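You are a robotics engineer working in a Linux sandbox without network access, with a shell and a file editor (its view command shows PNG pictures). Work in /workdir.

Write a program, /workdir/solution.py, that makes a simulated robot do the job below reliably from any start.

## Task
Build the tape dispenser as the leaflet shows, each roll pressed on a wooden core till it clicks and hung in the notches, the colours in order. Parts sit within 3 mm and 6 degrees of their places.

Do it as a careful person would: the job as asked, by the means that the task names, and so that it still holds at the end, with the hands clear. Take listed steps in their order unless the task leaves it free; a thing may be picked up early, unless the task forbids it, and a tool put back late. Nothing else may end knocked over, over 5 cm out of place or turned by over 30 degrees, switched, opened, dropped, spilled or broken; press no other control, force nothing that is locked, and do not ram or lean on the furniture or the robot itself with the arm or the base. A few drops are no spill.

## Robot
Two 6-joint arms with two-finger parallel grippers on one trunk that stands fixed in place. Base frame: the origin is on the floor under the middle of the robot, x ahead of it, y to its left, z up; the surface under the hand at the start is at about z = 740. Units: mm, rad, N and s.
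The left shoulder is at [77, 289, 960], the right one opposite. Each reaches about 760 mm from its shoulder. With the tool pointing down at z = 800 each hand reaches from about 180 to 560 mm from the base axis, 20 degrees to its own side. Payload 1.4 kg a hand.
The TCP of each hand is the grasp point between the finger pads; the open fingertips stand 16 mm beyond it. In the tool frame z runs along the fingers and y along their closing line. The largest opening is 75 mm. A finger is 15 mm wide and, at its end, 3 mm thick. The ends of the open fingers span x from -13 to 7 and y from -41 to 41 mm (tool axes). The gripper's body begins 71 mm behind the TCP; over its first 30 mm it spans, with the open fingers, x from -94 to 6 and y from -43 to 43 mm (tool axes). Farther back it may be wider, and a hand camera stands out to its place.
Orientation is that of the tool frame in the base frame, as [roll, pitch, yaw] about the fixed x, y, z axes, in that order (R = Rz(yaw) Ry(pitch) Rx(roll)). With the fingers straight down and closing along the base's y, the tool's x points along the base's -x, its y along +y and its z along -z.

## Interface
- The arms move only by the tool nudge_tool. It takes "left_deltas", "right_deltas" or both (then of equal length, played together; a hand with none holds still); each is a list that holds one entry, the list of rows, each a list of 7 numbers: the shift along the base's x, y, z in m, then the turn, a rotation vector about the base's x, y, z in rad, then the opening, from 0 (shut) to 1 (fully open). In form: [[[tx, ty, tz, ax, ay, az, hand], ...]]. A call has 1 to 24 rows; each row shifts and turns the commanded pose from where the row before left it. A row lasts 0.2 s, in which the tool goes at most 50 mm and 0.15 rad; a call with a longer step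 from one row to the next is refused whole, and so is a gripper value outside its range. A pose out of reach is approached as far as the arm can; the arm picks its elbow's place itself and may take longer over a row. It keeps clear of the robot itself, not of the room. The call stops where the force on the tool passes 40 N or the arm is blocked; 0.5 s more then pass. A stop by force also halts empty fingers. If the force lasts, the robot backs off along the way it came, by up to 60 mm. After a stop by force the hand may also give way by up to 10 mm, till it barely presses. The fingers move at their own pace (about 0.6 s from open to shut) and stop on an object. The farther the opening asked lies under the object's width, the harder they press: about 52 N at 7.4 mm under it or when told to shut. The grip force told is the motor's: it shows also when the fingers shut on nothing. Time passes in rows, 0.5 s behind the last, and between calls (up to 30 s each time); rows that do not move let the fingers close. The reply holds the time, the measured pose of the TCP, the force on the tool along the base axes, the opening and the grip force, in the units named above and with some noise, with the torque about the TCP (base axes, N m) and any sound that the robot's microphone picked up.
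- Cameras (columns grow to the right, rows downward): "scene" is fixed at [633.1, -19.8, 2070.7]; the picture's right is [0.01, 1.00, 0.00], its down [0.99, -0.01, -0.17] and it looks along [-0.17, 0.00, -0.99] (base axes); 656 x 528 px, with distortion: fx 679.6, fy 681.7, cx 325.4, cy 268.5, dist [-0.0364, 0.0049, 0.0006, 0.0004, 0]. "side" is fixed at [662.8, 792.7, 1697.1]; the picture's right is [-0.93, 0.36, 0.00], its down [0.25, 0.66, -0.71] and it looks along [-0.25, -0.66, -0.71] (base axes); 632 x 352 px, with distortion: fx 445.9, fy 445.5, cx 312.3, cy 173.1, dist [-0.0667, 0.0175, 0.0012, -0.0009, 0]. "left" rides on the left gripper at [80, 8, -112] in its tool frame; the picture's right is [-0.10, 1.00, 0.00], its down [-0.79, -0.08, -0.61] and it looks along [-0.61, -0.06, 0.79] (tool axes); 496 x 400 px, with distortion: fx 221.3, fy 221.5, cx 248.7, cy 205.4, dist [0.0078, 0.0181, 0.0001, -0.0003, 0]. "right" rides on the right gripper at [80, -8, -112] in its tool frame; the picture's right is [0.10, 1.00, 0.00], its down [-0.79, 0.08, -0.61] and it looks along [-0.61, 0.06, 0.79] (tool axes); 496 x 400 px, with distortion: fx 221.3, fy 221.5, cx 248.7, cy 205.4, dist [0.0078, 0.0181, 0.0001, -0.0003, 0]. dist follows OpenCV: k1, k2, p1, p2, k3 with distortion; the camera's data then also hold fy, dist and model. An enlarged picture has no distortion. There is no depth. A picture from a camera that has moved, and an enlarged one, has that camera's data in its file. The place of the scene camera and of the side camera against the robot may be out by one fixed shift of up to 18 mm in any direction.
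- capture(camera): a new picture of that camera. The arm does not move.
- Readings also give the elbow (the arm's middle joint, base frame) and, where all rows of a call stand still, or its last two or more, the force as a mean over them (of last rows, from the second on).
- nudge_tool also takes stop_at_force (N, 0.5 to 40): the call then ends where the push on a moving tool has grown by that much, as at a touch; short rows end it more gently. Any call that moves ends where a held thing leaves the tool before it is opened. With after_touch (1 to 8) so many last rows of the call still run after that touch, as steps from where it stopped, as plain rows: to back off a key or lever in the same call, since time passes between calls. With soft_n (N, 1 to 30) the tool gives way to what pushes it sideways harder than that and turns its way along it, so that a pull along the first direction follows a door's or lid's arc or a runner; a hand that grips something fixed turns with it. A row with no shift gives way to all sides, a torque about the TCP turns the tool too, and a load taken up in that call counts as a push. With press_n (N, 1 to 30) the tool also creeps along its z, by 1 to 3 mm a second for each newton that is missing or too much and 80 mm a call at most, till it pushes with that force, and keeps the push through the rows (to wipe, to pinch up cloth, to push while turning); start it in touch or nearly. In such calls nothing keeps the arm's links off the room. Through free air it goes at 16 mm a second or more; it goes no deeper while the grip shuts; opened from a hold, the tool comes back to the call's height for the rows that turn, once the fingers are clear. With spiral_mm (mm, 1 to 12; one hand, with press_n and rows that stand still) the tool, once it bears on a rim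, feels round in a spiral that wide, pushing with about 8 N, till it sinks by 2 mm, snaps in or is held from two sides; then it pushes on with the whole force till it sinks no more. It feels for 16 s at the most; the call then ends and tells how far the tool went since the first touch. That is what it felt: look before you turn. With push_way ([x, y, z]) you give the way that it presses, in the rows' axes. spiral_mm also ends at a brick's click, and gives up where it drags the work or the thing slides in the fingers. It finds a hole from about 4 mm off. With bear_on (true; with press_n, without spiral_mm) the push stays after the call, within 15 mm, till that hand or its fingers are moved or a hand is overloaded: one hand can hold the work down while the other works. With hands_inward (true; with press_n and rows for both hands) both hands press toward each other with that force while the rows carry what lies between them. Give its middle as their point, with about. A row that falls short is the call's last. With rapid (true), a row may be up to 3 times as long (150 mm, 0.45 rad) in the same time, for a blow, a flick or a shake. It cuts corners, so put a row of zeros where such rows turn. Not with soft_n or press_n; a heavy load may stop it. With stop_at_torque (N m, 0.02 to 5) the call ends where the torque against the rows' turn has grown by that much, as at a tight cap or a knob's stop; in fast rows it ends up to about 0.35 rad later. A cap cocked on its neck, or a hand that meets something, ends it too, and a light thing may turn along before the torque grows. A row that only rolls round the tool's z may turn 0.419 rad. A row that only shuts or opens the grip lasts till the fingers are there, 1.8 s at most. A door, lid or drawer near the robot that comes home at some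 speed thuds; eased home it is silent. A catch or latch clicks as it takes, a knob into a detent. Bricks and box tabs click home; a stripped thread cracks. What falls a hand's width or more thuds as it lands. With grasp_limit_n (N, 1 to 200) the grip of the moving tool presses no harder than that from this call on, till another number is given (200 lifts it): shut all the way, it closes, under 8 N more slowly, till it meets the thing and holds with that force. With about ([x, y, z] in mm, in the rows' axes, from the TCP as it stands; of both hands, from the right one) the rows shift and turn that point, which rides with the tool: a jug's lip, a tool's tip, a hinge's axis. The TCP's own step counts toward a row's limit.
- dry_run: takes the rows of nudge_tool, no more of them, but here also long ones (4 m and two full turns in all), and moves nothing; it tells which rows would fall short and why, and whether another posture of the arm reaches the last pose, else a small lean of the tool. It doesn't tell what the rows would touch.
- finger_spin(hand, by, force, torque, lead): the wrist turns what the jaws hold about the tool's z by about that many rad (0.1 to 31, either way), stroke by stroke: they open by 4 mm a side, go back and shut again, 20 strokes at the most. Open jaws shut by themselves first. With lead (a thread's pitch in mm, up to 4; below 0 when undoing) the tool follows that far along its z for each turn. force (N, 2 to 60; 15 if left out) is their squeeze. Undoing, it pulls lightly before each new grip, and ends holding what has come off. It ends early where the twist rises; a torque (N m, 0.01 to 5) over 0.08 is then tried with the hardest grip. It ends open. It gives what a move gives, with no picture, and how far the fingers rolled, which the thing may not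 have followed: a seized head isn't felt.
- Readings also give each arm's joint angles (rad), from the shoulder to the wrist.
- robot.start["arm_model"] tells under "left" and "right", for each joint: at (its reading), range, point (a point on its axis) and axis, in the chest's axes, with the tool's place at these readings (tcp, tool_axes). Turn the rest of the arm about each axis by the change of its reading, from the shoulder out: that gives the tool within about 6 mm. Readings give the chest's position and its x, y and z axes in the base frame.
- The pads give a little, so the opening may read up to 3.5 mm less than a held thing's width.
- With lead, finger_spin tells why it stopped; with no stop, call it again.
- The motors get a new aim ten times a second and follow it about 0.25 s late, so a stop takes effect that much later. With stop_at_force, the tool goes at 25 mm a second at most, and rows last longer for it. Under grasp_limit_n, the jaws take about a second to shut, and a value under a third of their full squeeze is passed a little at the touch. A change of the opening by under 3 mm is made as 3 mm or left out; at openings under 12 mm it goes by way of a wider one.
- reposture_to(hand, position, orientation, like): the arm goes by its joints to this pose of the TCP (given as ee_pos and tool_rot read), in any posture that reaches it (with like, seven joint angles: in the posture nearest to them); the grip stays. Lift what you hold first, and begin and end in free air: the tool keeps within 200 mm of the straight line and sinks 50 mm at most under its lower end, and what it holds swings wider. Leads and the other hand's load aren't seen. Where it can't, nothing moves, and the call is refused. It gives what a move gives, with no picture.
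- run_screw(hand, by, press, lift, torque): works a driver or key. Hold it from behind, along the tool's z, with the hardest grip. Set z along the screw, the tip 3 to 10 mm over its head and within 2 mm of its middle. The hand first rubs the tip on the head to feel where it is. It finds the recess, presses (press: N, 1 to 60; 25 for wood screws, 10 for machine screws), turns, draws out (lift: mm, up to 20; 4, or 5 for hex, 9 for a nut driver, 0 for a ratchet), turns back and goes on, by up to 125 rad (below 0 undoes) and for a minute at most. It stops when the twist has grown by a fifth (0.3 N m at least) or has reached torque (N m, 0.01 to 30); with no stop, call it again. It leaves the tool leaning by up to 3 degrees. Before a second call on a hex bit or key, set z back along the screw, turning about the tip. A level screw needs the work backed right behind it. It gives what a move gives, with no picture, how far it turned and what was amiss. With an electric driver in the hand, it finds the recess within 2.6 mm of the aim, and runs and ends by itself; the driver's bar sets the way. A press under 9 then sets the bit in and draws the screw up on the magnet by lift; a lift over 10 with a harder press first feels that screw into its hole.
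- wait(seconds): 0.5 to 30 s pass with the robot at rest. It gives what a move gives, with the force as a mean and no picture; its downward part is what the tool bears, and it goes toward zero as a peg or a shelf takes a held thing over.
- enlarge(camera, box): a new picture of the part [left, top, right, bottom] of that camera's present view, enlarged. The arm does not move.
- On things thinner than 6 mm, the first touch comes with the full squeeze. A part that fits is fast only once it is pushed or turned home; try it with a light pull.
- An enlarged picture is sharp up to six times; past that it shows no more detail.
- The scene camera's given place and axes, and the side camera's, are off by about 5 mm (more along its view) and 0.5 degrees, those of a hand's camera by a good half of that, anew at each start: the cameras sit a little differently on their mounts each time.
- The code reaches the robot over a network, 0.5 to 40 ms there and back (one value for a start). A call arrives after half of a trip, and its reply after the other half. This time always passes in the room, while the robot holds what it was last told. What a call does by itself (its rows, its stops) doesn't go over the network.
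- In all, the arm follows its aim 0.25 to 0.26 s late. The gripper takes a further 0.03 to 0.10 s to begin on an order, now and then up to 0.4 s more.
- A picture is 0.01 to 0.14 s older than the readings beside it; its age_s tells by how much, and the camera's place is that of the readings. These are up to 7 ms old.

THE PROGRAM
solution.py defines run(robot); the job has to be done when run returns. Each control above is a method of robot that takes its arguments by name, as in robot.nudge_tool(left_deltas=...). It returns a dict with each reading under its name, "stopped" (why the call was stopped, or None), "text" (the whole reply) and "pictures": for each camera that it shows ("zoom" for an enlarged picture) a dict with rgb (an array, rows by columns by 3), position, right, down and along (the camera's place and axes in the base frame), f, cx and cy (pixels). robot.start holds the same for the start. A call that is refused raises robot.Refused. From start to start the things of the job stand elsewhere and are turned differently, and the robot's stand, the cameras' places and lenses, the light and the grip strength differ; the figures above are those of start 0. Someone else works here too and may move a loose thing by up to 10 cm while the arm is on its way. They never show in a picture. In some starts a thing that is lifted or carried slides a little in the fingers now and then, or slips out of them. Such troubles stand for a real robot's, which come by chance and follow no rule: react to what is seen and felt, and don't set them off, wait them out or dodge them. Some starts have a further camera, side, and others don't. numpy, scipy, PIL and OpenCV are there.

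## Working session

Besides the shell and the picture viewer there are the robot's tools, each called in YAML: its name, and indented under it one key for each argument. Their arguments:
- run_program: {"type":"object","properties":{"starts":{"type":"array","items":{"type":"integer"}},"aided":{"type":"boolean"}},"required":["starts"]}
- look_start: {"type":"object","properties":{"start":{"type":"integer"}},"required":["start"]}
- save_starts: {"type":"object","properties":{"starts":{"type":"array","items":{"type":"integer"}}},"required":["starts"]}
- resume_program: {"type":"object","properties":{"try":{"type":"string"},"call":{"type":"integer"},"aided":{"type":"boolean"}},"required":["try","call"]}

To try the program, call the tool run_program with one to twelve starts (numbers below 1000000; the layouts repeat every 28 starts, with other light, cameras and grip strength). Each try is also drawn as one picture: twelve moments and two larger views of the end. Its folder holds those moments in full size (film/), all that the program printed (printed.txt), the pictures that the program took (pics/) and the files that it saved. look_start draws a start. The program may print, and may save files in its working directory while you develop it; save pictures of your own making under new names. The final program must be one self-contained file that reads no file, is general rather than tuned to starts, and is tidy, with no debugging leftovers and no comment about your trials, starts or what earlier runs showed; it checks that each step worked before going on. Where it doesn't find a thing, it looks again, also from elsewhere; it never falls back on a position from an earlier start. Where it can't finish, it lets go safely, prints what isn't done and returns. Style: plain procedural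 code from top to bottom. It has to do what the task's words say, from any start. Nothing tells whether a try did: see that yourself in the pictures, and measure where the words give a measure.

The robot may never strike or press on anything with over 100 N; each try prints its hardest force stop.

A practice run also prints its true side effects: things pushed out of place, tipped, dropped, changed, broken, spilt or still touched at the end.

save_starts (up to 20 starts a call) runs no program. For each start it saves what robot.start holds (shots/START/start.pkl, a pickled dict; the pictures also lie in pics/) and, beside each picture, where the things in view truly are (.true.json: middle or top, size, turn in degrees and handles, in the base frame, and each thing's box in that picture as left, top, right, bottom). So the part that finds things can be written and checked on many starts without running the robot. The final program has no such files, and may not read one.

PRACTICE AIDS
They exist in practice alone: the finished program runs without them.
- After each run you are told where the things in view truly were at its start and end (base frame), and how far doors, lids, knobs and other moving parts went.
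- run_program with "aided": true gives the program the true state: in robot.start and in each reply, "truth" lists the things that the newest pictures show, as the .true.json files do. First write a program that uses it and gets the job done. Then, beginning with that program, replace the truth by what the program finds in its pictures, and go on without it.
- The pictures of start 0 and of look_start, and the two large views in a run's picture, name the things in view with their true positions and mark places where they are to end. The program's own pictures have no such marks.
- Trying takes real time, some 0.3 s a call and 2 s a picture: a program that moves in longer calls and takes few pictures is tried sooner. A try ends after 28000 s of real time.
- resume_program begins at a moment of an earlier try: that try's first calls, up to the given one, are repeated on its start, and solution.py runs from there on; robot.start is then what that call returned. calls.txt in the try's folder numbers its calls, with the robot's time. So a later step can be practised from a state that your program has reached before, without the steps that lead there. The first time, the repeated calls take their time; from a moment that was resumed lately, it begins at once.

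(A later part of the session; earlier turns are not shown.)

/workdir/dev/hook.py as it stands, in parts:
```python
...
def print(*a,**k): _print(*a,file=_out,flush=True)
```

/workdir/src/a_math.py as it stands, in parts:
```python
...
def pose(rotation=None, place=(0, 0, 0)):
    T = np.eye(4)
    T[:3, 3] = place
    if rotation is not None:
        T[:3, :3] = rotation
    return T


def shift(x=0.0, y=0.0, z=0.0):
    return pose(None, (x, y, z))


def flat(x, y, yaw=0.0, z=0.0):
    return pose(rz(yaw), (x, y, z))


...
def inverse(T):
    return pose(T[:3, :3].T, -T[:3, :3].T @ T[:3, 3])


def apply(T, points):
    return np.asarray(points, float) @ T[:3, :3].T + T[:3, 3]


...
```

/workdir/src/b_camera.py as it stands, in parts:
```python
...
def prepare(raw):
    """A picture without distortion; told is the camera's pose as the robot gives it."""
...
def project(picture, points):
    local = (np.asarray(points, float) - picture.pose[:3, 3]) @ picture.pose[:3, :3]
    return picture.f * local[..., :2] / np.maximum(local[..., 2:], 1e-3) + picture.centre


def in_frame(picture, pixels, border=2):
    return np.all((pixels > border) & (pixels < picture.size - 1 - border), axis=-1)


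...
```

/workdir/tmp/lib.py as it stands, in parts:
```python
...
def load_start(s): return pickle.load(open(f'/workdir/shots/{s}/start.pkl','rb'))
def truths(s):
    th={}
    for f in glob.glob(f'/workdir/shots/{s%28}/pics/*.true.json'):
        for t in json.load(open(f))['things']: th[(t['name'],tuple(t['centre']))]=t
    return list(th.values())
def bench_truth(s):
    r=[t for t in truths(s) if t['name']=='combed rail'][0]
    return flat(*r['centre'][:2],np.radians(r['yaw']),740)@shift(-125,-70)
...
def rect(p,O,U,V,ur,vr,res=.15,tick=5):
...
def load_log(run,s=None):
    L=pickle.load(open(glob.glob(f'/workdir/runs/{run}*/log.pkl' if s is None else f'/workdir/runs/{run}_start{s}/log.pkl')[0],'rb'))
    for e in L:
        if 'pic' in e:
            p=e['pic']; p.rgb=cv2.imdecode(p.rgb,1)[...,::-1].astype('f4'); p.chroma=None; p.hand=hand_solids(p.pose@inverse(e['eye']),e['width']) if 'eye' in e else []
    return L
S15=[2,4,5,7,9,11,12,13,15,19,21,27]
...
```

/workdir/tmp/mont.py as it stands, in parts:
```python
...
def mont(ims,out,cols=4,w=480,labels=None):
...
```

```bash
cd /workdir && cat src/d_arm.py dev/hook.py dev/e9.py dev/e6.py mk.sh; cat tmp/lib.py
```

```text
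# ---------------------------------------------------------------- the arms: what is read, and what is true

FULL_OPENING = 75.0
JOINT_DOUBT = np.array([1.5, 1.2, 1.5, 2.0, 2.0, 2.0]) * 1e-3
# Per joint: offset of the reading, sag per N m, play under load, play against the last way of turning.
LINK_MEAN = np.r_[np.zeros(6), 0, 0.001, 0.001, 0.006, 0.002, 0, np.zeros(6), -0.003, np.full(5, -0.0007)]
LINK_DOUBT = np.r_[np.full(6, 0.04), 1e-6, 0.002, 0.002, np.full(3, 0.005), 1e-6, np.full(5, 0.002), np.full(6, 0.001)]
STAND_DOUBT, EYE_DOUBT = np.array([15, 15, 6, 0.015, 0.015, 0.02]), np.array([3, 3, 3, 0.005, 0.005, 0.005])
FRICTION = np.array([0.005, 0.013, 0.009, 0.007, 0.007, 0.006])


def new_arm(name, start, bench):
    """An arm as read at the start, with a first guess of where its shoulder and its camera sit."""
    side = 1.0 if name == 'left' else -1.0
    arm = SimpleNamespace(name=name, side=side, motors=None, slack=np.zeros(6), link_fit=LINK_MEAN.copy(),
                          drift=np.zeros(6), views=[], opening=FULL_OPENING, held=None, in_hand=None, heard='',
                          lag=np.c_[np.zeros(6), FRICTION], lag_doubt=np.eye(2) * (FRICTION[:, None, None] / 2) ** 2,
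                          doubt=np.diag(np.r_[LINK_DOUBT, STAND_DOUBT, EYE_DOUBT] ** 2))
    read_arm(arm, start)
    arm.aim, arm.lens = chain(side, arm.motors)[0], prepare(start['pictures'][name])
    arm.shoulder = arm.first_shoulder = inverse(bench) @ shift(60, 300 * side, 960)
    arm.eye = arm.first_eye = inverse(arm.aim) @ arm.lens.told
    return arm


def read_arm(arm, reply):
    """Takes the motors' angles from a reply, sharpened by the finer reading of the tool's place."""
    motors = np.array(reply[arm.name + '_joint angles'], float)[[0, 1, 3, 4, 5, 6]]
    tool, points, axes = chain(arm.side, motors)
    read = pose(Rotation.from_euler('xyz', reply[arm.name + '_tool_rot']).as_matrix(), reply[arm.name + '_ee_pos'])
    weights = np.array([0.01, 0.01, 0.01, 1, 1, 1])
    motors += np.linalg.lstsq(np.r_[jacobian(points, axes, tool[:3, 3]) * weights[:, None], np.eye(6)],
                              np.r_[gap(read, tool) * weights, np.zeros(6)], rcond=None)[0]
    if arm.motors is not None:
        arm.slack = np.clip(arm.slack + (motors - arm.motors) / 0.004, -1, 1)
    arm.motors, arm.width = motors, reply[arm.name + '_grip_width']


def link_terms(arm, motors, slack):
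    load = gravity_load(arm.side, motors)
    return np.array([np.ones(6), load, np.tanh(load / 0.05), slack])


def link_error(arm, terms):
    return (arm.link_fit.reshape(4, 6) * terms).sum(0)


def links_now(arm):
    """The true angles of the links."""
    return arm.motors + link_error(arm, link_terms(arm, arm.motors, arm.slack)) + arm.drift


def stand(arm):
    """The base frame, as far as this arm goes, in the frame of the mat."""
    return arm.shoulder @ shift(-60, -300 * arm.side, -960)


def arm_chain(arm, links):
    frame = stand(arm)
    tool, points, axes = chain(arm.side, links)
    return frame @ tool, apply(frame, points), axes @ frame[:3, :3].T


def tool_now(arm):
    return arm_chain(arm, links_now(arm))[0]


def leeway(arm, links):
    """How far the joints are from their stops, and the elbow from being straight."""
    motors = links - arm.link_fit[:6]
    return min((motors - JOINT_LOW).min(), (JOINT_HIGH - motors).min(), (min(links[2], motors[2]) - STRAIGHT) / 2)


def links_for(arm, tool, margin=0.01):
    """The links' angles for a true pose of the tool, or None where it is out of reach."""
    links = joints_for(arm.side, inverse(stand(arm)) @ tool)
    return links if links is not None and leeway(arm, links) > margin else None


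def camera_model(arm, motors, terms):
    """Where the hand's camera is expected, how that depends on the fitted figures, and the scatter left."""
    tool, points, axes = arm_chain(arm, motors + link_error(arm, terms))
    camera = tool @ arm.eye
    by_joint, by_shoulder = jacobian(points, axes, camera[:3, 3]), np.eye(6)
    by_shoulder[:3, 3:] = np.cross(np.eye(3), camera[:3, 3] - arm.shoulder[:3, 3]).T
    J = np.hstack([np.tile(by_joint, 4) * terms.ravel(), by_shoulder, np.kron(np.eye(2), tool[:3, :3])])
    return camera, J, by_joint * JOINT_DOUBT ** 2 @ by_joint.T + np.diag([0.3] * 3 + [0.001] * 3) ** 2


def calibrate(arm):
    """Fits the joints' errors and the places of shoulder and camera to all views of the grid so far."""
    prior = np.r_[LINK_DOUBT, STAND_DOUBT, EYE_DOUBT] ** -2.0
    for round_number in range(4 if len(arm.views) < 12 else 1):
        off = np.r_[arm.link_fit - LINK_MEAN, gap(arm.shoulder, arm.first_shoulder), gap(arm.eye, arm.first_eye)]
        H, pull = np.diag(prior), -prior * off
        for view in arm.views:
            camera, J, scatter = camera_model(arm, view.motors, view.terms)
            error, weight = gap(view.camera, camera), np.linalg.inv(scatter)
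            if round_number > 1 or len(arm.views) >= 12:
                weight /= 1 + error @ weight @ error / 40
            H, pull = H + J.T @ weight @ J, pull + J.T @ weight @ error
        arm.doubt = np.linalg.inv(H)
        step = arm.doubt @ pull
        arm.link_fit = arm.link_fit + step[:24]
        arm.shoulder, arm.eye = twist(arm.shoulder, step[24:30]), twist(arm.eye, step[30:])


def sight(arm, points=None, loaded=False):
    """A picture of the hand's camera, enlarged around the points; the grid in it corrects the arm's pose.

    loaded: the hand bears on something, so the picture is of no use for calibrating.
    """
    terms = link_terms(arm, arm.motors, arm.slack)
    guess, J, scatter = camera_model(arm, arm.motors, terms)
    box, arm.lens.pose = None, guess
    if points is not None:
        pixels = np.clip(project(arm.lens, points), 0, arm.lens.size)
        half = np.clip(np.max(np.ptp(pixels, axis=0) / arm.lens.size) / 2 + 0.06, 0.3, 0.5) * arm.lens.size
        middle = np.clip((pixels.min(0) + pixels.max(0)) / 2, half, arm.lens.size - half)
        box = np.r_[middle - half, middle + half]
    picture = photograph(arm.name, box)
    picture.hand = hand_solids(guess @ inverse(arm.eye), arm.width)
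    picture.support = localise(picture, grid_lines(picture), guess, J @ arm.doubt @ J.T + scatter * (9 if loaded else 1))
    if picture.support > 300 and not loaded:
        arm.views = [view for view in arm.views if np.abs(view.motors - arm.motors).max() > 0.1
                     or view.terms[3, 0] * terms[3, 0] < 0][-50:]
        arm.views.append(SimpleNamespace(motors=arm.motors, terms=terms, camera=picture.pose))
        calibrate(arm)
    if picture.support:
        tool, joints, axes = arm_chain(arm, arm.motors + link_error(arm, terms))
        weights = np.array([1, 1, 1, 200, 200, 200])
        by_joint = jacobian(joints, axes, tool[:3, 3]) * weights[:, None]
        error = gap(picture.pose @ inverse(arm.eye), tool) * weights
        arm.drift = np.linalg.solve(by_joint.T @ by_joint + 100 * np.eye(6), by_joint.T @ error)
    else:
        picture.pose = tool_now(arm) @ arm.eye
    picture.tool = picture.pose @ inverse(arm.eye)
    picture.hand = hand_solids(picture.tool, arm.width) + arm_solids(partner(arm))
    if arm.held:
        arm.held.pose = picture.tool @ arm.in_hand
    return picture


def partner(arm):
    return job.arms[arm is job.arms[0]]


# ---------------------------------------------------------------- moving

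STILL = np.array([0.5, 0.6, 0.8, 1.3, 1.8, 3.0]) * 1e-3
STIFFNESS = np.array([80.0, 80.0, 80.0, 40.0, 10.0, 10.0])
LAG_SCATTER = np.array([1.5, 2.0, 3.0, 3.0, 2.0, 2.0]) * 1e-3


def send(arm, aims):
    """Plays commanded poses as rows. Returns why the robot stopped, or None."""
    rows, last = [], arm.aim
    for aim in aims:
        for step in between(last, aim, 48, 0.14):
            x = gap(step, last)
            rows.append([*(x[:3] / 1000).tolist(), *x[3:].tolist(), float(arm.opening / FULL_OPENING)])
            last = step
    arm.heard, stopped = '', None
    for first in range(0, len(rows), 24):
        if not stopped:
            reply = job.robot.nudge_tool(**{arm.name + '_deltas': [rows[first:first + 24]]})
            read_arm(arm, reply)
            arm.heard, stopped = arm.heard + reply['text'], reply['stopped']
    arm.aim = chain(arm.side, arm.motors)[0] if stopped else last
    if arm.held:
        arm.held.pose = tool_now(arm) @ arm.in_hand
    return stopped


def follow(arm, path, learn=True, push=0.0):
    """Leads the links along a list of angles, commanding each motor ahead by its friction and its play.

    push is the torque that each joint is to give besides, at the path's end.
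    """
    links, motors, slack, moving, aims = links_now(arm), arm.motors, arm.slack, np.zeros(6), []
    first = links
    for goal, torque in zip(path, push * np.ones((len(path), 6))):
        way = np.sign(goal - links) * (np.abs(goal - links) > STILL)
        links, slack, moving = np.where(way, goal, links), np.where(way, way, slack), np.where(way, way, moving)
        wanted = links - arm.drift - link_error(arm, link_terms(arm, links - arm.link_fit[:6], slack))
        motors = np.where(moving, wanted, motors)
        aims.append(np.clip(motors + arm.lag[:, 0] + moving * arm.lag[:, 1] + torque / STIFFNESS, JOINT_LOW, JOINT_HIGH))
        aims[-1][2] = max(aims[-1][2], STRAIGHT - 0.05)
    stopped = send(arm, [chain(arm.side, aim)[0] for aim in aims])
    change = np.minimum(np.linalg.norm((links - first)[1:]), 1.0)
    arm.lag_doubt = arm.lag_doubt + np.diag([0.1, 0.04]) * FRICTION[:, None, None] ** 2 * (change + 0.02)
    if learn and not stopped:
        for joint in np.nonzero(moving)[0]:
            row, doubt = np.array([1, moving[joint]]), arm.lag_doubt[joint]
            gain = doubt @ row / (row @ doubt @ row + LAG_SCATTER[joint] ** 2)
            arm.lag[joint] += gain * np.clip(motors[joint] - arm.motors[joint], -0.012, 0.012)
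            arm.lag_doubt[joint] = doubt - np.outer(gain, row @ doubt)
        arm.lag[:, 1] = np.clip(arm.lag[:, 1], 0.3 * FRICTION, 2.5 * FRICTION)
    return stopped


def straight_path(arm, goal, step):
    """Link angles along a straight line to a true pose of the tool; the last 4 mm go slowly."""
    start = tool_now(arm)
    x = gap(goal, start)
    length = max(np.linalg.norm(x[:3]), 150 * np.linalg.norm(x[3:]), 1e-6)
    left = [length - way for way in np.arange(step, length - 4, step)] + [min(length, 4) * k for k in (0.9, 0.6, 0.4, 0.2, 0.1, 0)]
    path = [links_for(arm, twist(start, x * (1 - rest / length)), -0.03) for rest in left]
    if any(links is None for links in path):
        raise Trouble(f'the {arm.name} hand cannot reach its goal')
    return path


def glide(arm, goal, step=10.0, learn=True):
    return follow(arm, straight_path(arm, goal, step), learn)


def settle(arm, goal, point, tolerance, tries=4):
    """Nudges the tool till a point of it is read within the tolerance (along the goal's own axes) of its place."""
    for _ in range(tries):
        x = gap(inverse(goal) @ tool_now(arm) @ shift(*point), shift(*point))
        if np.linalg.norm(x[:3] / tolerance) < 1 and np.linalg.norm(x[3:]) < 0.015:
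            break
        glide(arm, goal)


def set_opening(arm, opening):
    """Moves the fingers, with the motors of the arm relieved."""
    arm.opening = float(np.clip(opening, 0, FULL_OPENING))
    return send(arm, [chain(arm.side, arm.motors + arm.lag[:, 0])[0]] * 2)


# ---------------------------------------------------------------- keeping clear

def hand_balls(opening):
    fingers = FINGER_BALLS + (0, opening / 2, 0, 0)
    return np.r_[fingers, fingers * (1, -1, 1, 1), BODY_BALLS]


def arm_solids(arm, links=None, opening=None):
    """The hand and the arm as things to keep clear of."""
    tool, joints, axes = arm_chain(arm, links_now(arm) if links is None else links)
    solids = hand_solids(tool, arm.width if opening is None else opening) + [new_thing('camera', EYE_MOUNT, tool)]
    for start, end in (joints[1:3], joints[2:4]):
        along = (end - start) / np.linalg.norm(end - start)
        solids.append(new_thing('arm', LIMB, pose(np.c_[axes[1], np.cross(along, axes[1]), along], start)))
    return solids


def room_for(points, radii, things):
    """The least gap between balls and the things, or the table."""
    least, middle = (points[:, 2] - radii).min(), points.mean(0)
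    reach = (np.linalg.norm(points - middle, axis=1) + radii).max()
    for thing in things:
        centre = apply(thing.pose, thing.shape.middle)
        if np.linalg.norm(centre - middle) < reach + thing.shape.radius + 30:
            near = np.linalg.norm(points - centre, axis=1) - radii < thing.shape.radius + min(least, 60)
            if near.any():
                least = min(least, (distance(thing, points[near]) - radii[near]).min())
    return least


def clearance(arm, links, opening, things, load=None, floor=0.0):
    """The least gap between hand or arm and the things; load is points carried, in the tool's frame."""
    tool, joints, _ = arm_chain(arm, links)
    balls = hand_balls(opening)
    if load is not None:
        balls = np.r_[balls, np.c_[load, np.full(len(load), 2.0)]]
    points = apply(tool, balls[:, :3])
    limb = np.r_[np.linspace(joints[2], joints[3], 6), joints[4:5]]
    return min(room_for(points, balls[:, 3], things), room_for(limb, np.full(len(limb), 48.0), things),
               (points[:, 2] - balls[:, 3]).min() - floor)


def sweep(first, last):
    count = int(np.max(np.abs(last - first) * (18, 18, 16, 12, 11, 9))) + 1
    return [first + (last - first) * k / count for k in range(1, count + 1)]


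def raised(arm, links, lift):
    """The same pose of the tool, higher up, and as much nearer or farther as the arm needs."""
    tool = arm_chain(arm, links)[0]
    outward = tool[:2, 3] - arm.shoulder[:2, 3]
    for back in (0, 20, 40, -30, 70, -60, 100):
        higher = links_for(arm, shift(*(-back * outward / np.linalg.norm(outward)), lift) @ tool)
        if higher is not None:
            return higher
    return links


def route(arm, goal):
    """A list of link angles that leads to goal above all loose things, or None."""
    start, things = links_now(arm), others(arm.held) + arm_solids(partner(arm))
    load = apply(arm.in_hand, arm.held.shape.skin) if arm.held else None
    opening = max(arm.width, arm.opening)
    ends = [clearance(arm, links, opening, things, load, 35) for links in (start, goal)]
    high = np.array([0, -0.1, 1.65, 1.45, np.pi / 2, 0])
    vias = [[]] + [[raised(arm, start, a), raised(arm, goal, b)]
                   for a, b in ((30, 30), (60, 0), (0, 60), (70, 70), (130, 50), (50, 130), (140, 140))]
    vias += [[raised(arm, start, lift), high + start * (1, 0, 0, 0, 0, 0), high + goal * (1, 0, 0, 0, 0, 0),
              raised(arm, goal, lift)] for lift in (40, 100)]
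    rng = np.random.default_rng(0)
    vias += [[np.clip((start + goal) / 2 + rng.normal(0, 0.4, 6), JOINT_LOW + 0.3, JOINT_HIGH - 0.3)] for _ in range(60)]
    for via in vias:
        stops = [start, *via, goal]
        path = [links for a, b in zip(stops, stops[1:]) for links in sweep(a, b)]
        if all(clearance(arm, links, opening, things, load, 35)
               > min(14, ends[0] - 2 + 3 * k, ends[1] - 2 + 3 * (len(path) - 1 - k)) for k, links in enumerate(path)):
            return path
    return None


def travel(arm, goal):
    """Takes the arm through free air to the given link angles."""
    for _ in range(3):
        path = route(arm, goal)
        if path is None:
            raise Trouble(f'the {arm.name} arm finds no free way')
        arm.drift = np.zeros(6)
        start = links_now(arm)
        last = path[-1] - [start, *path][-2]
        stopped = follow(arm, [start + (path[0] - start) * 0.35, *path[:-1], *(path[-1] - last * k for k in (0.3, 0.08, 0))])
        if not stopped and np.abs(links_now(arm) - goal).max() < 0.06:
            return
    raise Trouble(f'the {arm.name} arm is held up on its way')


def park(arm):
    """Folds the arm away to its own side, out of the other's way and the scene camera's view."""
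    goal = np.array([-1.0, -0.3, 1.6, 1.45, np.pi / 2, 0.0]) + arm.link_fit[:6]
    if np.abs(links_now(arm) - goal).max() > 0.1:
        travel(arm, goal)


def survey(arm):
    """Looks at the grid from varied postures till the arm is calibrated. Returns the pictures."""
    rng, postures, pictures = np.random.default_rng(1), [], []
    for _ in range(3000):
        place = rng.uniform((0, -20, 120), (640, 170, 180))
        outward = np.arctan2(*(place - arm.shoulder[:3, 3])[1::-1])
        lean = pointing(outward + rng.uniform(-1.6, 1.6), rng.uniform(-0.5, 0.3)) @ rx(rng.uniform(-0.35, 0.35))
        camera, links = pose(lean, place) @ arm.eye, links_for(arm, pose(lean, place), 0.12)
        centre = camera[:2, 3] - camera[:2, 2] * camera[2, 3] / camera[2, 2]
        if links is not None and np.all((centre > MAT_LOW + 70) & (centre < MAT_HIGH - 70)) \
                and clearance(arm, links, FULL_OPENING, job.things) > 50:
            postures.append(links)
        if len(postures) == 60:
            break
    visited = []
    while postures and len(arm.views) < 8 and len(visited) < 14:
        novelty = [min((np.linalg.norm(links - old) for old in visited), default=-np.linalg.norm(links[4:] - (1.57, 0)))
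                   for links in postures]
        visited.append(postures.pop(int(np.argmax(novelty))))
        travel(arm, visited[-1])
        pictures.append(sight(arm))
    if len(arm.views) < 4:
        raise Trouble(f'the {arm.name} hand does not find the grid')
    return [picture for picture in pictures if picture.support]


# ---- development hooks (never in the final program)
import pickle, time, traceback, copy
np.set_printoptions(precision=2,suppress=True,linewidth=200)
LOG=[]
def _small(p): 
    q=copy.copy(p); q.rgb=cv2.imencode('.jpg',np.clip(p.rgb[...,::-1],0,255).astype('u1'),[1,97,cv2.IMWRITE_JPEG_SAMPLING_FACTOR,cv2.IMWRITE_JPEG_SAMPLING_FACTOR_444])[1]
    for k in list(vars(q)):
        if k not in('rgb','f','centre','size','told','pose','support','n'): delattr(q,k)
    return q
NP=[0]
_photograph=photograph
def photograph(camera,box=None):
    p=_photograph(camera,box); NP[0]+=1; p.n=NP[0]
    if camera not in('left','right'): LOG.append(dict(kind='scene',pic=_small(p),cam=camera))
    return p
_sight=sight
def sight(arm,*a,**k):
    before=tool_now(arm); p=_sight(arm,*a,**k); d=gap(tool_now(arm),before)
    print('  sight %d %s n=%d jump'%(p.n,arm.name,p.support),d[:3].round(1),np.degrees(d[3:]).round(1),'tcp',tool_now(arm)[:3,3].round(1))
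    LOG.append(dict(kind='sight',pic=_small(p),cam=arm.name,eye=arm.eye.copy(),width=arm.width,held=arm.held and arm.held.name,in_hand=arm.in_hand,things=[(t.name,t.pose.copy()) for t in job.things]))
    return p
def dump(): pickle.dump(LOG,open('log.pkl','wb'))
def truth_things(truth):
    r=[t for t in truth if t['name']=='combed rail'][0]
    B=flat(*r['centre'][:2],np.radians(r['yaw']),740)@shift(-125,-70)
    return B,[(t['name'],inverse(B)@flat(*t['centre'][:2],np.radians(t['yaw']),t['foot_top_z'][0]),t) for t in truth]
_out=open('debug.txt','w'); _print=print
def print(*a,**k): _print(*a,file=_out,flush=True)
def fixed_things(bench):
    return [new_thing('trunk',make_shape([block((-200,110),(-400,400),(850,925))]),inverse(bench)),
      new_thing('leaflet',make_shape([np.array([(x,y,z) for x in(20,545) for y,z in((256,0),(445,268),(450,0))],float)]),np.eye(4)),
      new_thing('nb',make_shape([block((690,1200),(-50,450),(0,70)),np.array([(x,y,z) for x in(700,1200) for y,z in((256,0),(445,268),(450,0))],float)]),np.eye(4)),
      new_thing('rack',RACK,flat(110,180)),new_thing('holder',HOLDER,flat(125,70)),new_thing('jig',JIG,flat(495,180))]
def run(robot):
  try:
    job.robot=robot; sc=prepare(robot.start['pictures']['scene']); bench=find_bench(sc); job.things=fixed_things(bench)
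    L,R=[new_arm(n,robot.start,bench) for n in('left','right')]
    park(L);park(R); sc=photograph('scene'); bench=find_bench(sc); LOG[-1]['pic'].pose=sc.pose
    LOG.append(dict(kind='bench',bench=bench))
    for x in(-60,200,460):
      for y in(-60,195):
        px=project(sc,block((x-15,x+275),(y-15,y+270),(0,30)))
        lo,hi=np.maximum(px.min(0),0),np.minimum(px.max(0),sc.size)
        p=photograph('scene',np.r_[lo,hi]); LOG[-1]['pic'].pose=sc.pose@inverse(sc.told)@p.told
    if 'side' in robot.start['pictures']: photograph('side')
    survey(R);park(R);survey(L)
    for a in(L,R): print(np.degrees(a.link_fit).reshape(4,6),gap(a.eye,a.first_eye),a.lag*1e3)
  except Exception: traceback.print_exc()
  dump()
def fixed_things(bench):
    return [new_thing('trunk',make_shape([block((-200,110),(-400,400),(850,925))]),inverse(bench)),
      new_thing('leaflet',make_shape([np.array([(x,y,z) for x in(20,545) for y,z in((256,0),(445,268),(450,0))],float)]),np.eye(4)),
      new_thing('nb',make_shape([block((690,1200),(-50,450),(0,70)),np.array([(x,y,z) for x in(700,1200) for y,z in((256,0),(445,268),(450,0))],float)]),np.eye(4)),
      new_thing('rack',RACK,flat(110,180)),new_thing('holder',HOLDER,flat(125,70)),new_thing('jig',JIG,flat(495,180))]
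def run(robot):
  try:
    job.robot=robot; sc=prepare(robot.start['pictures']['scene']); bench=find_bench(sc); job.things=fixed_things(bench)
    L,R=[new_arm(n,robot.start,bench) for n in('left','right')]
    park(L);park(R); sc=photograph('scene'); bench=find_bench(sc); LOG[-1]['pic'].pose=sc.pose
    survey(R);park(R);survey(L)
    for a in(L,R): print(np.degrees(a.link_fit).reshape(4,6),gap(a.eye,a.first_eye),a.lag*1e3)
    def show(arm,tag):
        # hold the thing before the scene camera, face on
        eye=sc.pose[:3,3];best=None
        for p in((200,0,200),(150,-50,230),(250,50,200)):
          d=eye-p;d=d/np.linalg.norm(d);u=np.cross(d,[0,0,1]);u/=np.linalg.norm(u);v=np.cross(d,u)
          for sg in(1,-1):
            for a in np.radians(np.arange(0,360,10)):
                z=np.cos(a)*u+np.sin(a)*v;T=pose(np.c_[np.cross(sg*d,z),sg*d,z],p);q=links_for(arm,T,.1)
                if q is not None and clearance(arm,q,10,job.things)>30 and (best is None or z[2]<best[0]): best=(z[2],q)
        travel(arm,best[1]);robot.wait(seconds=1);sight(arm);T=arm.held.pose
        c=project(sc,apply(T,arm.held.shape.middle));r=sc.f*(arm.held.shape.radius+15)/np.linalg.norm(eye-T[:3,3])
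        p=photograph('scene',np.r_[c-(r*1.25,r),c+(r*1.25,r)]);LOG[-1].update(tag=tag,T=T);LOG[-1]['pic'].pose=sc.pose
    def test(thing,G,op,lift):
        a=L;travel(a,links_for(a,shift(z=lift)@G));set_opening(a,op);sight(a);settle(a,shift(z=lift)@G);sight(a)
        glide(a,shift(z=10)@G);print('err',gap(tool_now(a),shift(z=10)@G));sight(a);glide(a,G);print('err',gap(tool_now(a),G));settle(a,G);print('err',gap(tool_now(a),G));sight(a,apply(thing.pose,thing.shape.corners))
        set_opening(a,0);print('width',a.width,gap(tool_now(a),G));a.held=thing;a.in_hand=inverse(tool_now(a))@thing.pose
        sight(a,apply(thing.pose,thing.shape.corners))
        print(glide(a,shift(z=lift)@G));sight(a,apply(thing.pose,thing.shape.corners));sight(a)
        show(a,thing.name)
        travel(a,links_for(a,shift(z=lift)@G));sight(a);glide(a,shift(z=11)@G);sight(a);settle(a,shift(z=9)@G,.3);sight(a,apply(thing.pose,thing.shape.corners));glide(a,G,learn=False);print('put',gap(tool_now(a),G),a.force)
        set_opening(a,op);a.held=None;glide(a,shift(z=lift)@G);sight(a)
    c=new_thing('cheek',CHEEK,flat(182,180,0,6));job.things.append(c)
    test(c,c.pose@pose(pointing(np.pi/2,.45),(0,0,40)),28,70)
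    c=new_thing('rail',RAIL,flat(125,70,0,6));job.things.append(c)
    test(c,c.pose@pose(pointing(0,0),(0,0,27)),20,70)
  except Exception: traceback.print_exc()
  dump()
#!/bin/bash
cd /workdir; cat src/*.py "$@" > solution.py; python -m py_compile solution.py
import sys,glob,pickle,json,time; sys.path.insert(0,'/workdir/tmp')
from mont import mont
for _f in sorted(glob.glob('/workdir/src/*.py')): exec(compile(open(_f).read(),_f,'exec'))
np.set_printoptions(precision=2,suppress=True,linewidth=200)
def load_start(s): return pickle.load(open(f'/workdir/shots/{s}/start.pkl','rb'))
def truths(s):
    th={}
    for f in glob.glob(f'/workdir/shots/{s%28}/pics/*.true.json'):
        for t in json.load(open(f))['things']: th[(t['name'],tuple(t['centre']))]=t
    return list(th.values())
def bench_truth(s):
    r=[t for t in truths(s) if t['name']=='combed rail'][0]
    return flat(*r['centre'][:2],np.radians(r['yaw']),740)@shift(-125,-70)
def bgr(p): return np.clip(p.rgb[...,::-1],0,255).astype('u1').copy()
def ortho(p,low,high,step=1,z=0): return np.clip(sample(p.rgb,project(p,plane_points(low,high,step,z)))[::-1,:,::-1],0,255).astype('u1').copy()
def rect(p,O,U,V,ur,vr,res=.15,tick=5):
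    us=np.arange(*ur,res);vs=np.arange(vr[1],vr[0],-res);A,B=np.meshgrid(us,vs)
    X=np.array(O,float)+A[...,None]*np.array(U,float)+B[...,None]*np.array(V,float)
    o=np.clip(sample(p.rgb,project(p,X))[...,::-1],0,255).astype('u1').copy()
    for a in np.arange(np.ceil(ur[0]/tick)*tick,ur[1],tick):
        for b in np.arange(np.ceil(vr[0]/tick)*tick,vr[1],tick):
            cv2.circle(o,(int(round((a-ur[0])/res)),int(round((vr[1]-b)/res))),1,(255,0,255),-1)
        if a%(2*tick)==0: cv2.putText(o,'%d'%a,(int((a-ur[0])/res)-10,o.shape[0]-3),0,.4,(255,0,255),1)
    for b in np.arange(np.ceil(vr[0]/tick)*tick,vr[1],tick):
        if b%(2*tick)==0: cv2.putText(o,'%d'%b,(0,int((vr[1]-b)/res)+4),0,.4,(255,0,255),1)
    return o
def load_log(run,s=None):
    L=pickle.load(open(glob.glob(f'/workdir/runs/{run}*/log.pkl' if s is None else f'/workdir/runs/{run}_start{s}/log.pkl')[0],'rb'))
    for e in L:
        if 'pic' in e:
            p=e['pic']; p.rgb=cv2.imdecode(p.rgb,1)[...,::-1].astype('f4'); p.chroma=None; p.hand=hand_solids(p.pose@inverse(e['eye']),e['width']) if 'eye' in e else []
    return L
S15=[2,4,5,7,9,11,12,13,15,19,21,27]
def tiles_of(L): return [e['pic'] for e in L if e['kind']=='scene' and e['cam']=='scene'][1:7]
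def mosaic(tiles,low=(-60,-60),high=(720,450),step=1,z=0):
    P=plane_points(low,high,step,z); out=np.zeros(P.shape[:2]+(3,),'f4'); best=np.full(P.shape[:2],0.)
    for p in tiles:
        px=project(p,P); d=np.minimum(px,p.size-1-px).min(-1); m=d>best; out[m]=sample(p.rgb,px)[m]; best[m]=d[m]
    return np.clip(out[::-1,:,::-1],0,255).astype('u1').copy()

def overlay(p,things,k=2,crop=None,blockers=None):
    im=cv2.resize(bgr(p),None,fx=k,fy=k,interpolation=cv2.INTER_CUBIC); allp=[]
    for t in things:
        if t.shape.edges is None: continue
        S=edge_samples(p,t.shape,t.pose,[b for b in (things if blockers is None else blockers) if b is not t])
        for q in S.pixels: cv2.circle(im,tuple(np.rint((q+.5)*k-.5).astype(int)),1,(255,0,255),-1)
    if crop is not None:
        px=(project(p,apply(crop.pose,crop.shape.corners))+.5)*k; c=(px.min(0)+px.max(0))/2; r=np.ptp(px,axis=0).max()/2*1.3
        im=cv2.warpAffine(im,np.array([[1,0,r-c[0]],[0,1,r-c[1]]]).round(),(int(2*r),int(2*r)))
    return im
def scene_of(run,s):
    L=load_log(run,s); job.things=[]; job.scene=L[0]['pic']; T=tiles_of(L); find_mat(job.scene); refine_scene(T); return L,T
```

```bash
cd /workdir && ls start0/pics runs | head -80; ls tmp | head -100; cat tmp/mont.py; python - <<'E'
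import json
d=json.load(open('shots/0/pics/'+[f for f in __import__('os').listdir('shots/0/pics') if 'scene' in f and 'true' in f][0]))
for t in d['things']: print(t)
print({k:v for k,v in d.items() if k!='things'})
E
```

```text
runs:
003_start17
004_start13
005_start1
006_start17
007_start24
007_start3
008_start26
009_start25
010_start25
011_start0
012_start0
013_start0
014_start0
015_start11
015_start12
015_start13
015_start15
015_start19
015_start2
015_start21
015_start27
015_start4
015_start5
015_start7
015_start9

start0/pics:
000_left.json
000_left.png
000_right.json
000_right.png
000_scene.json
000_scene.png
000_side.json
000_side.png
C17.pkl
P.pkl
V.pkl
a.png
b.png
cal.py
cal24.pkl
cal3.pkl
common.py
fit.py
fr.pkl
fr.py
kin0.py
lib.py
m0.png
m1.png
m2.png
m3.png
m4.png
mont.py
t.py
tab.py
truths.txt
import sys,cv2,numpy as np
def mont(ims,out,cols=4,w=480,labels=None):
    t=[]
    for i,im in enumerate(ims):
        s=w/im.shape[1]; im=cv2.resize(im,None,fx=s,fy=s,interpolation=cv2.INTER_AREA if s<1 else cv2.INTER_CUBIC)
        if labels: cv2.putText(im,str(labels[i]),(4,16),0,.5,(0,0,0),3); cv2.putText(im,str(labels[i]),(4,16),0,.5,(0,255,255),1)
        t.append(im)
    H=max(i.shape[0] for i in t); o=np.zeros((H*((len(t)+cols-1)//cols),w*min(cols,len(t)),3),'u1')
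    for i,im in enumerate(t): o[i//cols*H:i//cols*H+im.shape[0],i%cols*w:i%cols*w+im.shape[1]]=im[:,:w]
    cv2.imwrite(out,o)
if __name__=='__main__':
    cols,w=int(sys.argv[1]),int(sys.argv[2]); fs=sys.argv[3:]
    mont([cv2.imread(f) for f in fs],'/workdir/tmp/a.png',cols,w,[f.split('/')[-1][:-4] for f in fs])
{'name': 'dispenser base', 'centre': [426.0, -74.0, 748.0], 'size': [150.0, 101.0, 16.0], 'yaw': -136.0, 'tilt': 0, 'foot_top_z': [740.0, 756.0], 'box': [245, 232, 336, 323]}
{'name': 'notched cheek', 'centre': [624.0, 107.0, 772.0], 'size': [10.0, 84.0, 53.0], 'yaw': -135.0, 'tilt': 0, 'foot_top_z': [746.0, 799.0], 'box': [368, 362, 405, 397]}
{'name': 'notched cheek', 'centre': [598.0, 82.0, 772.0], 'size': [10.0, 84.0, 53.0], 'yaw': -135.0, 'tilt': 0, 'foot_top_z': [746.0, 799.0], 'box': [355, 348, 391, 384]}
{'name': 'notched cheek', 'centre': [573.0, 57.0, 772.0], 'size': [10.0, 84.0, 53.0], 'yaw': -135.0, 'tilt': 0, 'foot_top_z': [746.0, 799.0], 'box': [342, 334, 377, 370]}
{'name': 'notched cheek', 'centre': [547.0, 31.0, 772.0], 'size': [10.0, 84.0, 53.0], 'yaw': -135.0, 'tilt': 0, 'foot_top_z': [746.0, 799.0], 'box': [328, 320, 364, 357]}
{'name': 'notched cheek', 'centre': [522.0, 6.0, 772.0], 'size': [10.0, 84.0, 53.0], 'yaw': -135.0, 'tilt': 0, 'foot_top_z': [746.0, 799.0], 'box': [315, 307, 349, 343]}
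{'name': 'combed rail', 'centre': [484.0, 124.0, 757.0], 'size': [142.0, 3.0, 22.0], 'yaw': -135.0, 'tilt': 0, 'foot_top_z': [746.0, 768.0], 'box': [366, 279, 421, 333]}
{'name': 'wooden core', 'centre': [302.0, 24.0, 754.0], 'size': [35.0, 35.0, 28.0], 'yaw': 118.0, 'tilt': 0, 'foot_top_z': [740.0, 768.0], 'box': [331, 206, 349, 224]}
{'name': 'wooden core', 'centre': [271.0, -331.0, 754.0], 'size': [35.0, 35.0, 28.0], 'yaw': -2.0, 'tilt': 0, 'foot_top_z': [740.0, 768.0], 'box': [153, 191, 172, 210]}
{'name': 'wooden core', 'centre': [377.0, 44.0, 754.0], 'size': [35.0, 35.0, 28.0], 'yaw': 98.0, 'tilt': 0, 'foot_top_z': [740.0, 768.0], 'box': [342, 244, 359, 262]}
{'name': 'wooden core', 'centre': [377.0, 135.0, 754.0], 'size': [35.0, 35.0, 28.0], 'yaw': 51.0, 'tilt': 0, 'foot_top_z': [740.0, 768.0], 'box': [389, 243, 406, 261]}
{'name': 'red tape roll', 'centre': [368.0, -408.0, 747.0], 'size': [48.0, 48.0, 15.0], 'yaw': 143.0, 'tilt': 0, 'foot_top_z': [740.0, 755.0], 'box': [108, 236, 134, 255]}
{'name': 'yellow tape roll', 'centre': [230.0, -55.0, 747.0], 'size': [48.0, 48.0, 15.0], 'yaw': 105.0, 'tilt': 0, 'foot_top_z': [740.0, 755.0], 'box': [289, 168, 313, 193]}
{'name': 'green tape roll', 'centre': [205.0, -292.0, 747.0], 'size': [48.0, 48.0, 15.0], 'yaw': -139.0, 'tilt': 0, 'foot_top_z': [740.0, 755.0], 'box': [170, 156, 196, 181]}
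{'name': 'blue tape roll', 'centre': [187.0, -154.0, 747.0], 'size': [48.0, 48.0, 15.0], 'yaw': -127.0, 'tilt': 0, 'foot_top_z': [740.0, 755.0], 'box': [253, 149, 263, 156]}
{'name': 'leaflet', 'centre': [558.0, -211.0, 873.0], 'size': [420.0, 193.0, 265.0], 'yaw': -136.0, 'tilt': 0, 'foot_top_z': [740.0, 1005.0], 'box': [79, 235, 332, 462]}
{'time_s': 0.0}
```

View /workdir/start0/pics/000_scene.png

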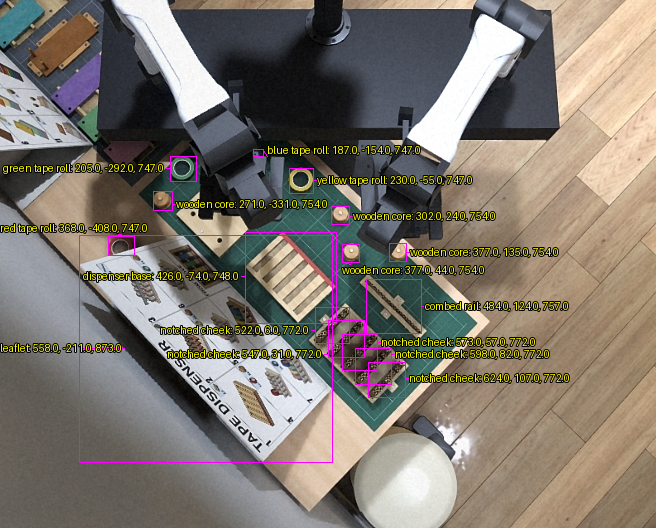

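```bash
cd /workdir && ls pics tmp/*.png runs/003_start17/pics runs/004_start13/pics runs/005_start1/pics | head -120; cat runs/005_start1/calls.txt | head -40
```

```text
tmp/a.png
tmp/b.png
tmp/m0.png
tmp/m1.png
tmp/m2.png
tmp/m3.png
tmp/m4.png

pics:

runs/003_start17/pics:
000_left.json
000_left.png
000_right.json
000_right.png
000_scene.json
000_scene.png
000_side.json
000_side.png
001_zoom.json
001_zoom.png
002_zoom.json
002_zoom.png
003_zoom.json
003_zoom.png
004_zoom.json
004_zoom.png
005_zoom.json
005_zoom.png
006_zoom.json
006_zoom.png
007_zoom.json
007_zoom.png
008_zoom.json
008_zoom.png
009_zoom.json
009_zoom.png
010_zoom.json
010_zoom.png
011_zoom.json
011_zoom.png
012_zoom.json
012_zoom.png

runs/004_start13/pics:
000_left.json
000_left.png
000_right.json
000_right.png
000_scene.json
000_scene.png
000_side.json
000_side.png

runs/005_start1/pics:
000_left.json
000_left.png
000_right.json
000_right.png
000_scene.json
000_scene.png
000_side.json
000_side.png
056_right.json
056_right.png
1 0.8 s nudge_tool
2 2.3 s nudge_tool
3 3.0 s nudge_tool
4 4.5 s nudge_tool
5 5.3 s nudge_tool
6 6.0 s nudge_tool
7 6.7 s nudge_tool
8 7.4 s nudge_tool
9 8.2 s nudge_tool
10 8.9 s nudge_tool
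11 9.6 s nudge_tool
12 10.3 s nudge_tool
13 11.0 s nudge_tool
14 11.8 s nudge_tool
15 12.5 s nudge_tool
16 13.2 s nudge_tool
17 13.9 s nudge_tool
18 14.7 s nudge_tool
19 15.4 s nudge_tool
20 16.1 s nudge_tool
21 16.8 s nudge_tool
22 17.6 s nudge_tool
23 18.3 s nudge_tool
24 19.0 s nudge_tool
25 19.7 s nudge_tool
26 20.4 s nudge_tool
27 21.2 s nudge_tool
28 21.9 s nudge_tool
29 22.6 s nudge_tool
30 23.3 s nudge_tool
31 24.1 s nudge_tool
32 24.8 s nudge_tool
33 25.5 s nudge_tool
34 26.2 s nudge_tool
35 26.9 s nudge_tool
36 27.7 s nudge_tool
37 28.4 s nudge_tool
38 29.1 s nudge_tool
39 29.8 s nudge_tool
40 30.6 s nudge_tool
```

```bash
cd /workdir && python tmp/mont.py 4 400 runs/003_start17/pics/0*_zoom.png && python - <<'E'
exec(open('/workdir/tmp/lib.py').read())
ims=[];lab=[]
for s in S15:
    L=load_log('015',s)
    lf=[t for t in truths(s) if t['name']=='leaflet'][0]
    B=bench_truth(s); c=apply(inverse(B),lf['centre'])
    best=None
    for e in L:
        if e['kind']=='sight':
            p=e['pic']; O=np.array([c[0],c[1]-96,0]); V=np.array([0,146,263])/301
            pts=O+np.outer([-200,200,-200,200],[1,0,0])+np.outer([10,10,200,200],V)
            k=in_frame(p,project(p,pts)).sum()
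            if best is None or k>best[0]: best=(k,p,O,V)
    ims.append(rect(best[1],best[2],(1,0,0),best[3],(-215,215),(-5,305),.8,1000)); lab.append(s)
mont(ims,'tmp/b.png',4,480,lab)
E
```

```text
Traceback (most recent call last):
  File "<stdin>", line 5, in <module>
IndexError: list index out of range
```

View /workdir/tmp/a.png

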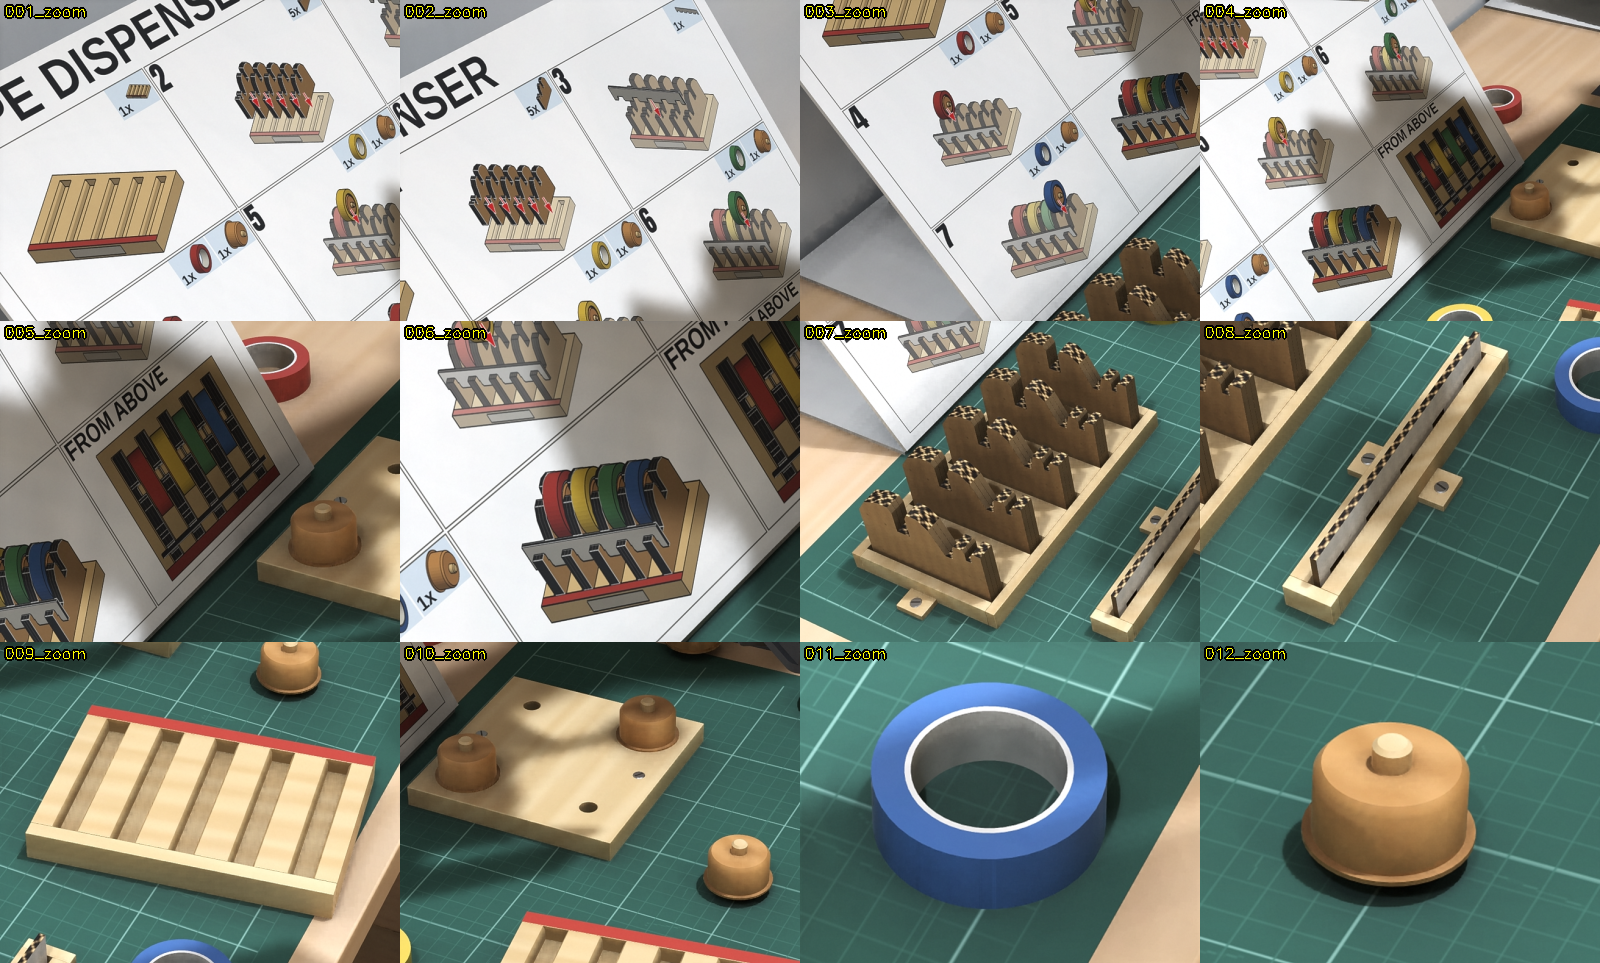

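View /workdir/tmp/b.png

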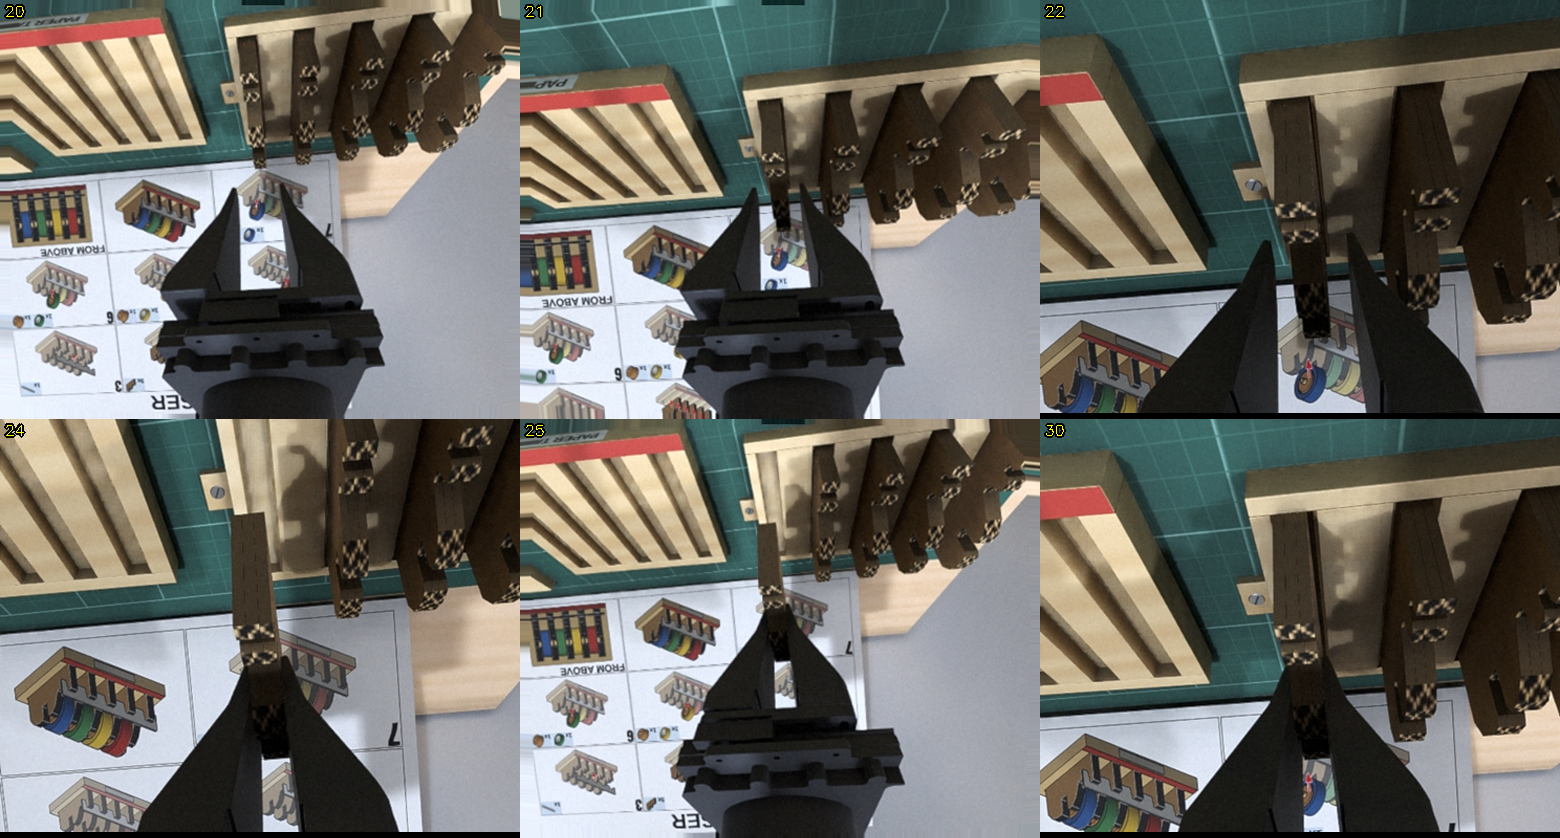

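```bash
cd /workdir && python - <<'E'
exec(open('/workdir/tmp/lib.py').read())
ims=[];lab=[]
for s in range(28):
    lf=[t for t in truths(s) if t['name']=='leaflet']
    if not lf: print('no leaflet',s); continue
    st=load_start(s); c=np.array(lf[0]['centre']); Tl=flat(c[0],c[1],np.radians(lf[0]['yaw']),740)@shift(0,-96,0)
    best=None
    for cam,raw in st['pictures'].items():
        if cam not in('scene','side'): continue
        p=prepare(raw); p.pose=inverse(Tl)@p.told; V=np.array([0,146,263])/301
        n=np.array([0,-263,146])/301; d=p.pose[:3,3]-V*150; k=p.f*(d@n)/(d@d)
        if best is None or k>best[0]: best=(k,p,V)
    ims.append(rect(best[1],(0,0,0),(1,0,0),best[2],(-215,215),(-15,255),1.,1000)); lab.append(s)
mont(ims,'tmp/b.png',5,360,lab)
E
```

```text
no leaflet 2
no leaflet 4
no leaflet 6
no leaflet 7
no leaflet 8
no leaflet 9
no leaflet 10
no leaflet 11
no leaflet 12
no leaflet 13
no leaflet 14
no leaflet 16
no leaflet 18
no leaflet 19
no leaflet 21
no leaflet 24
no leaflet 25
no leaflet 27
```

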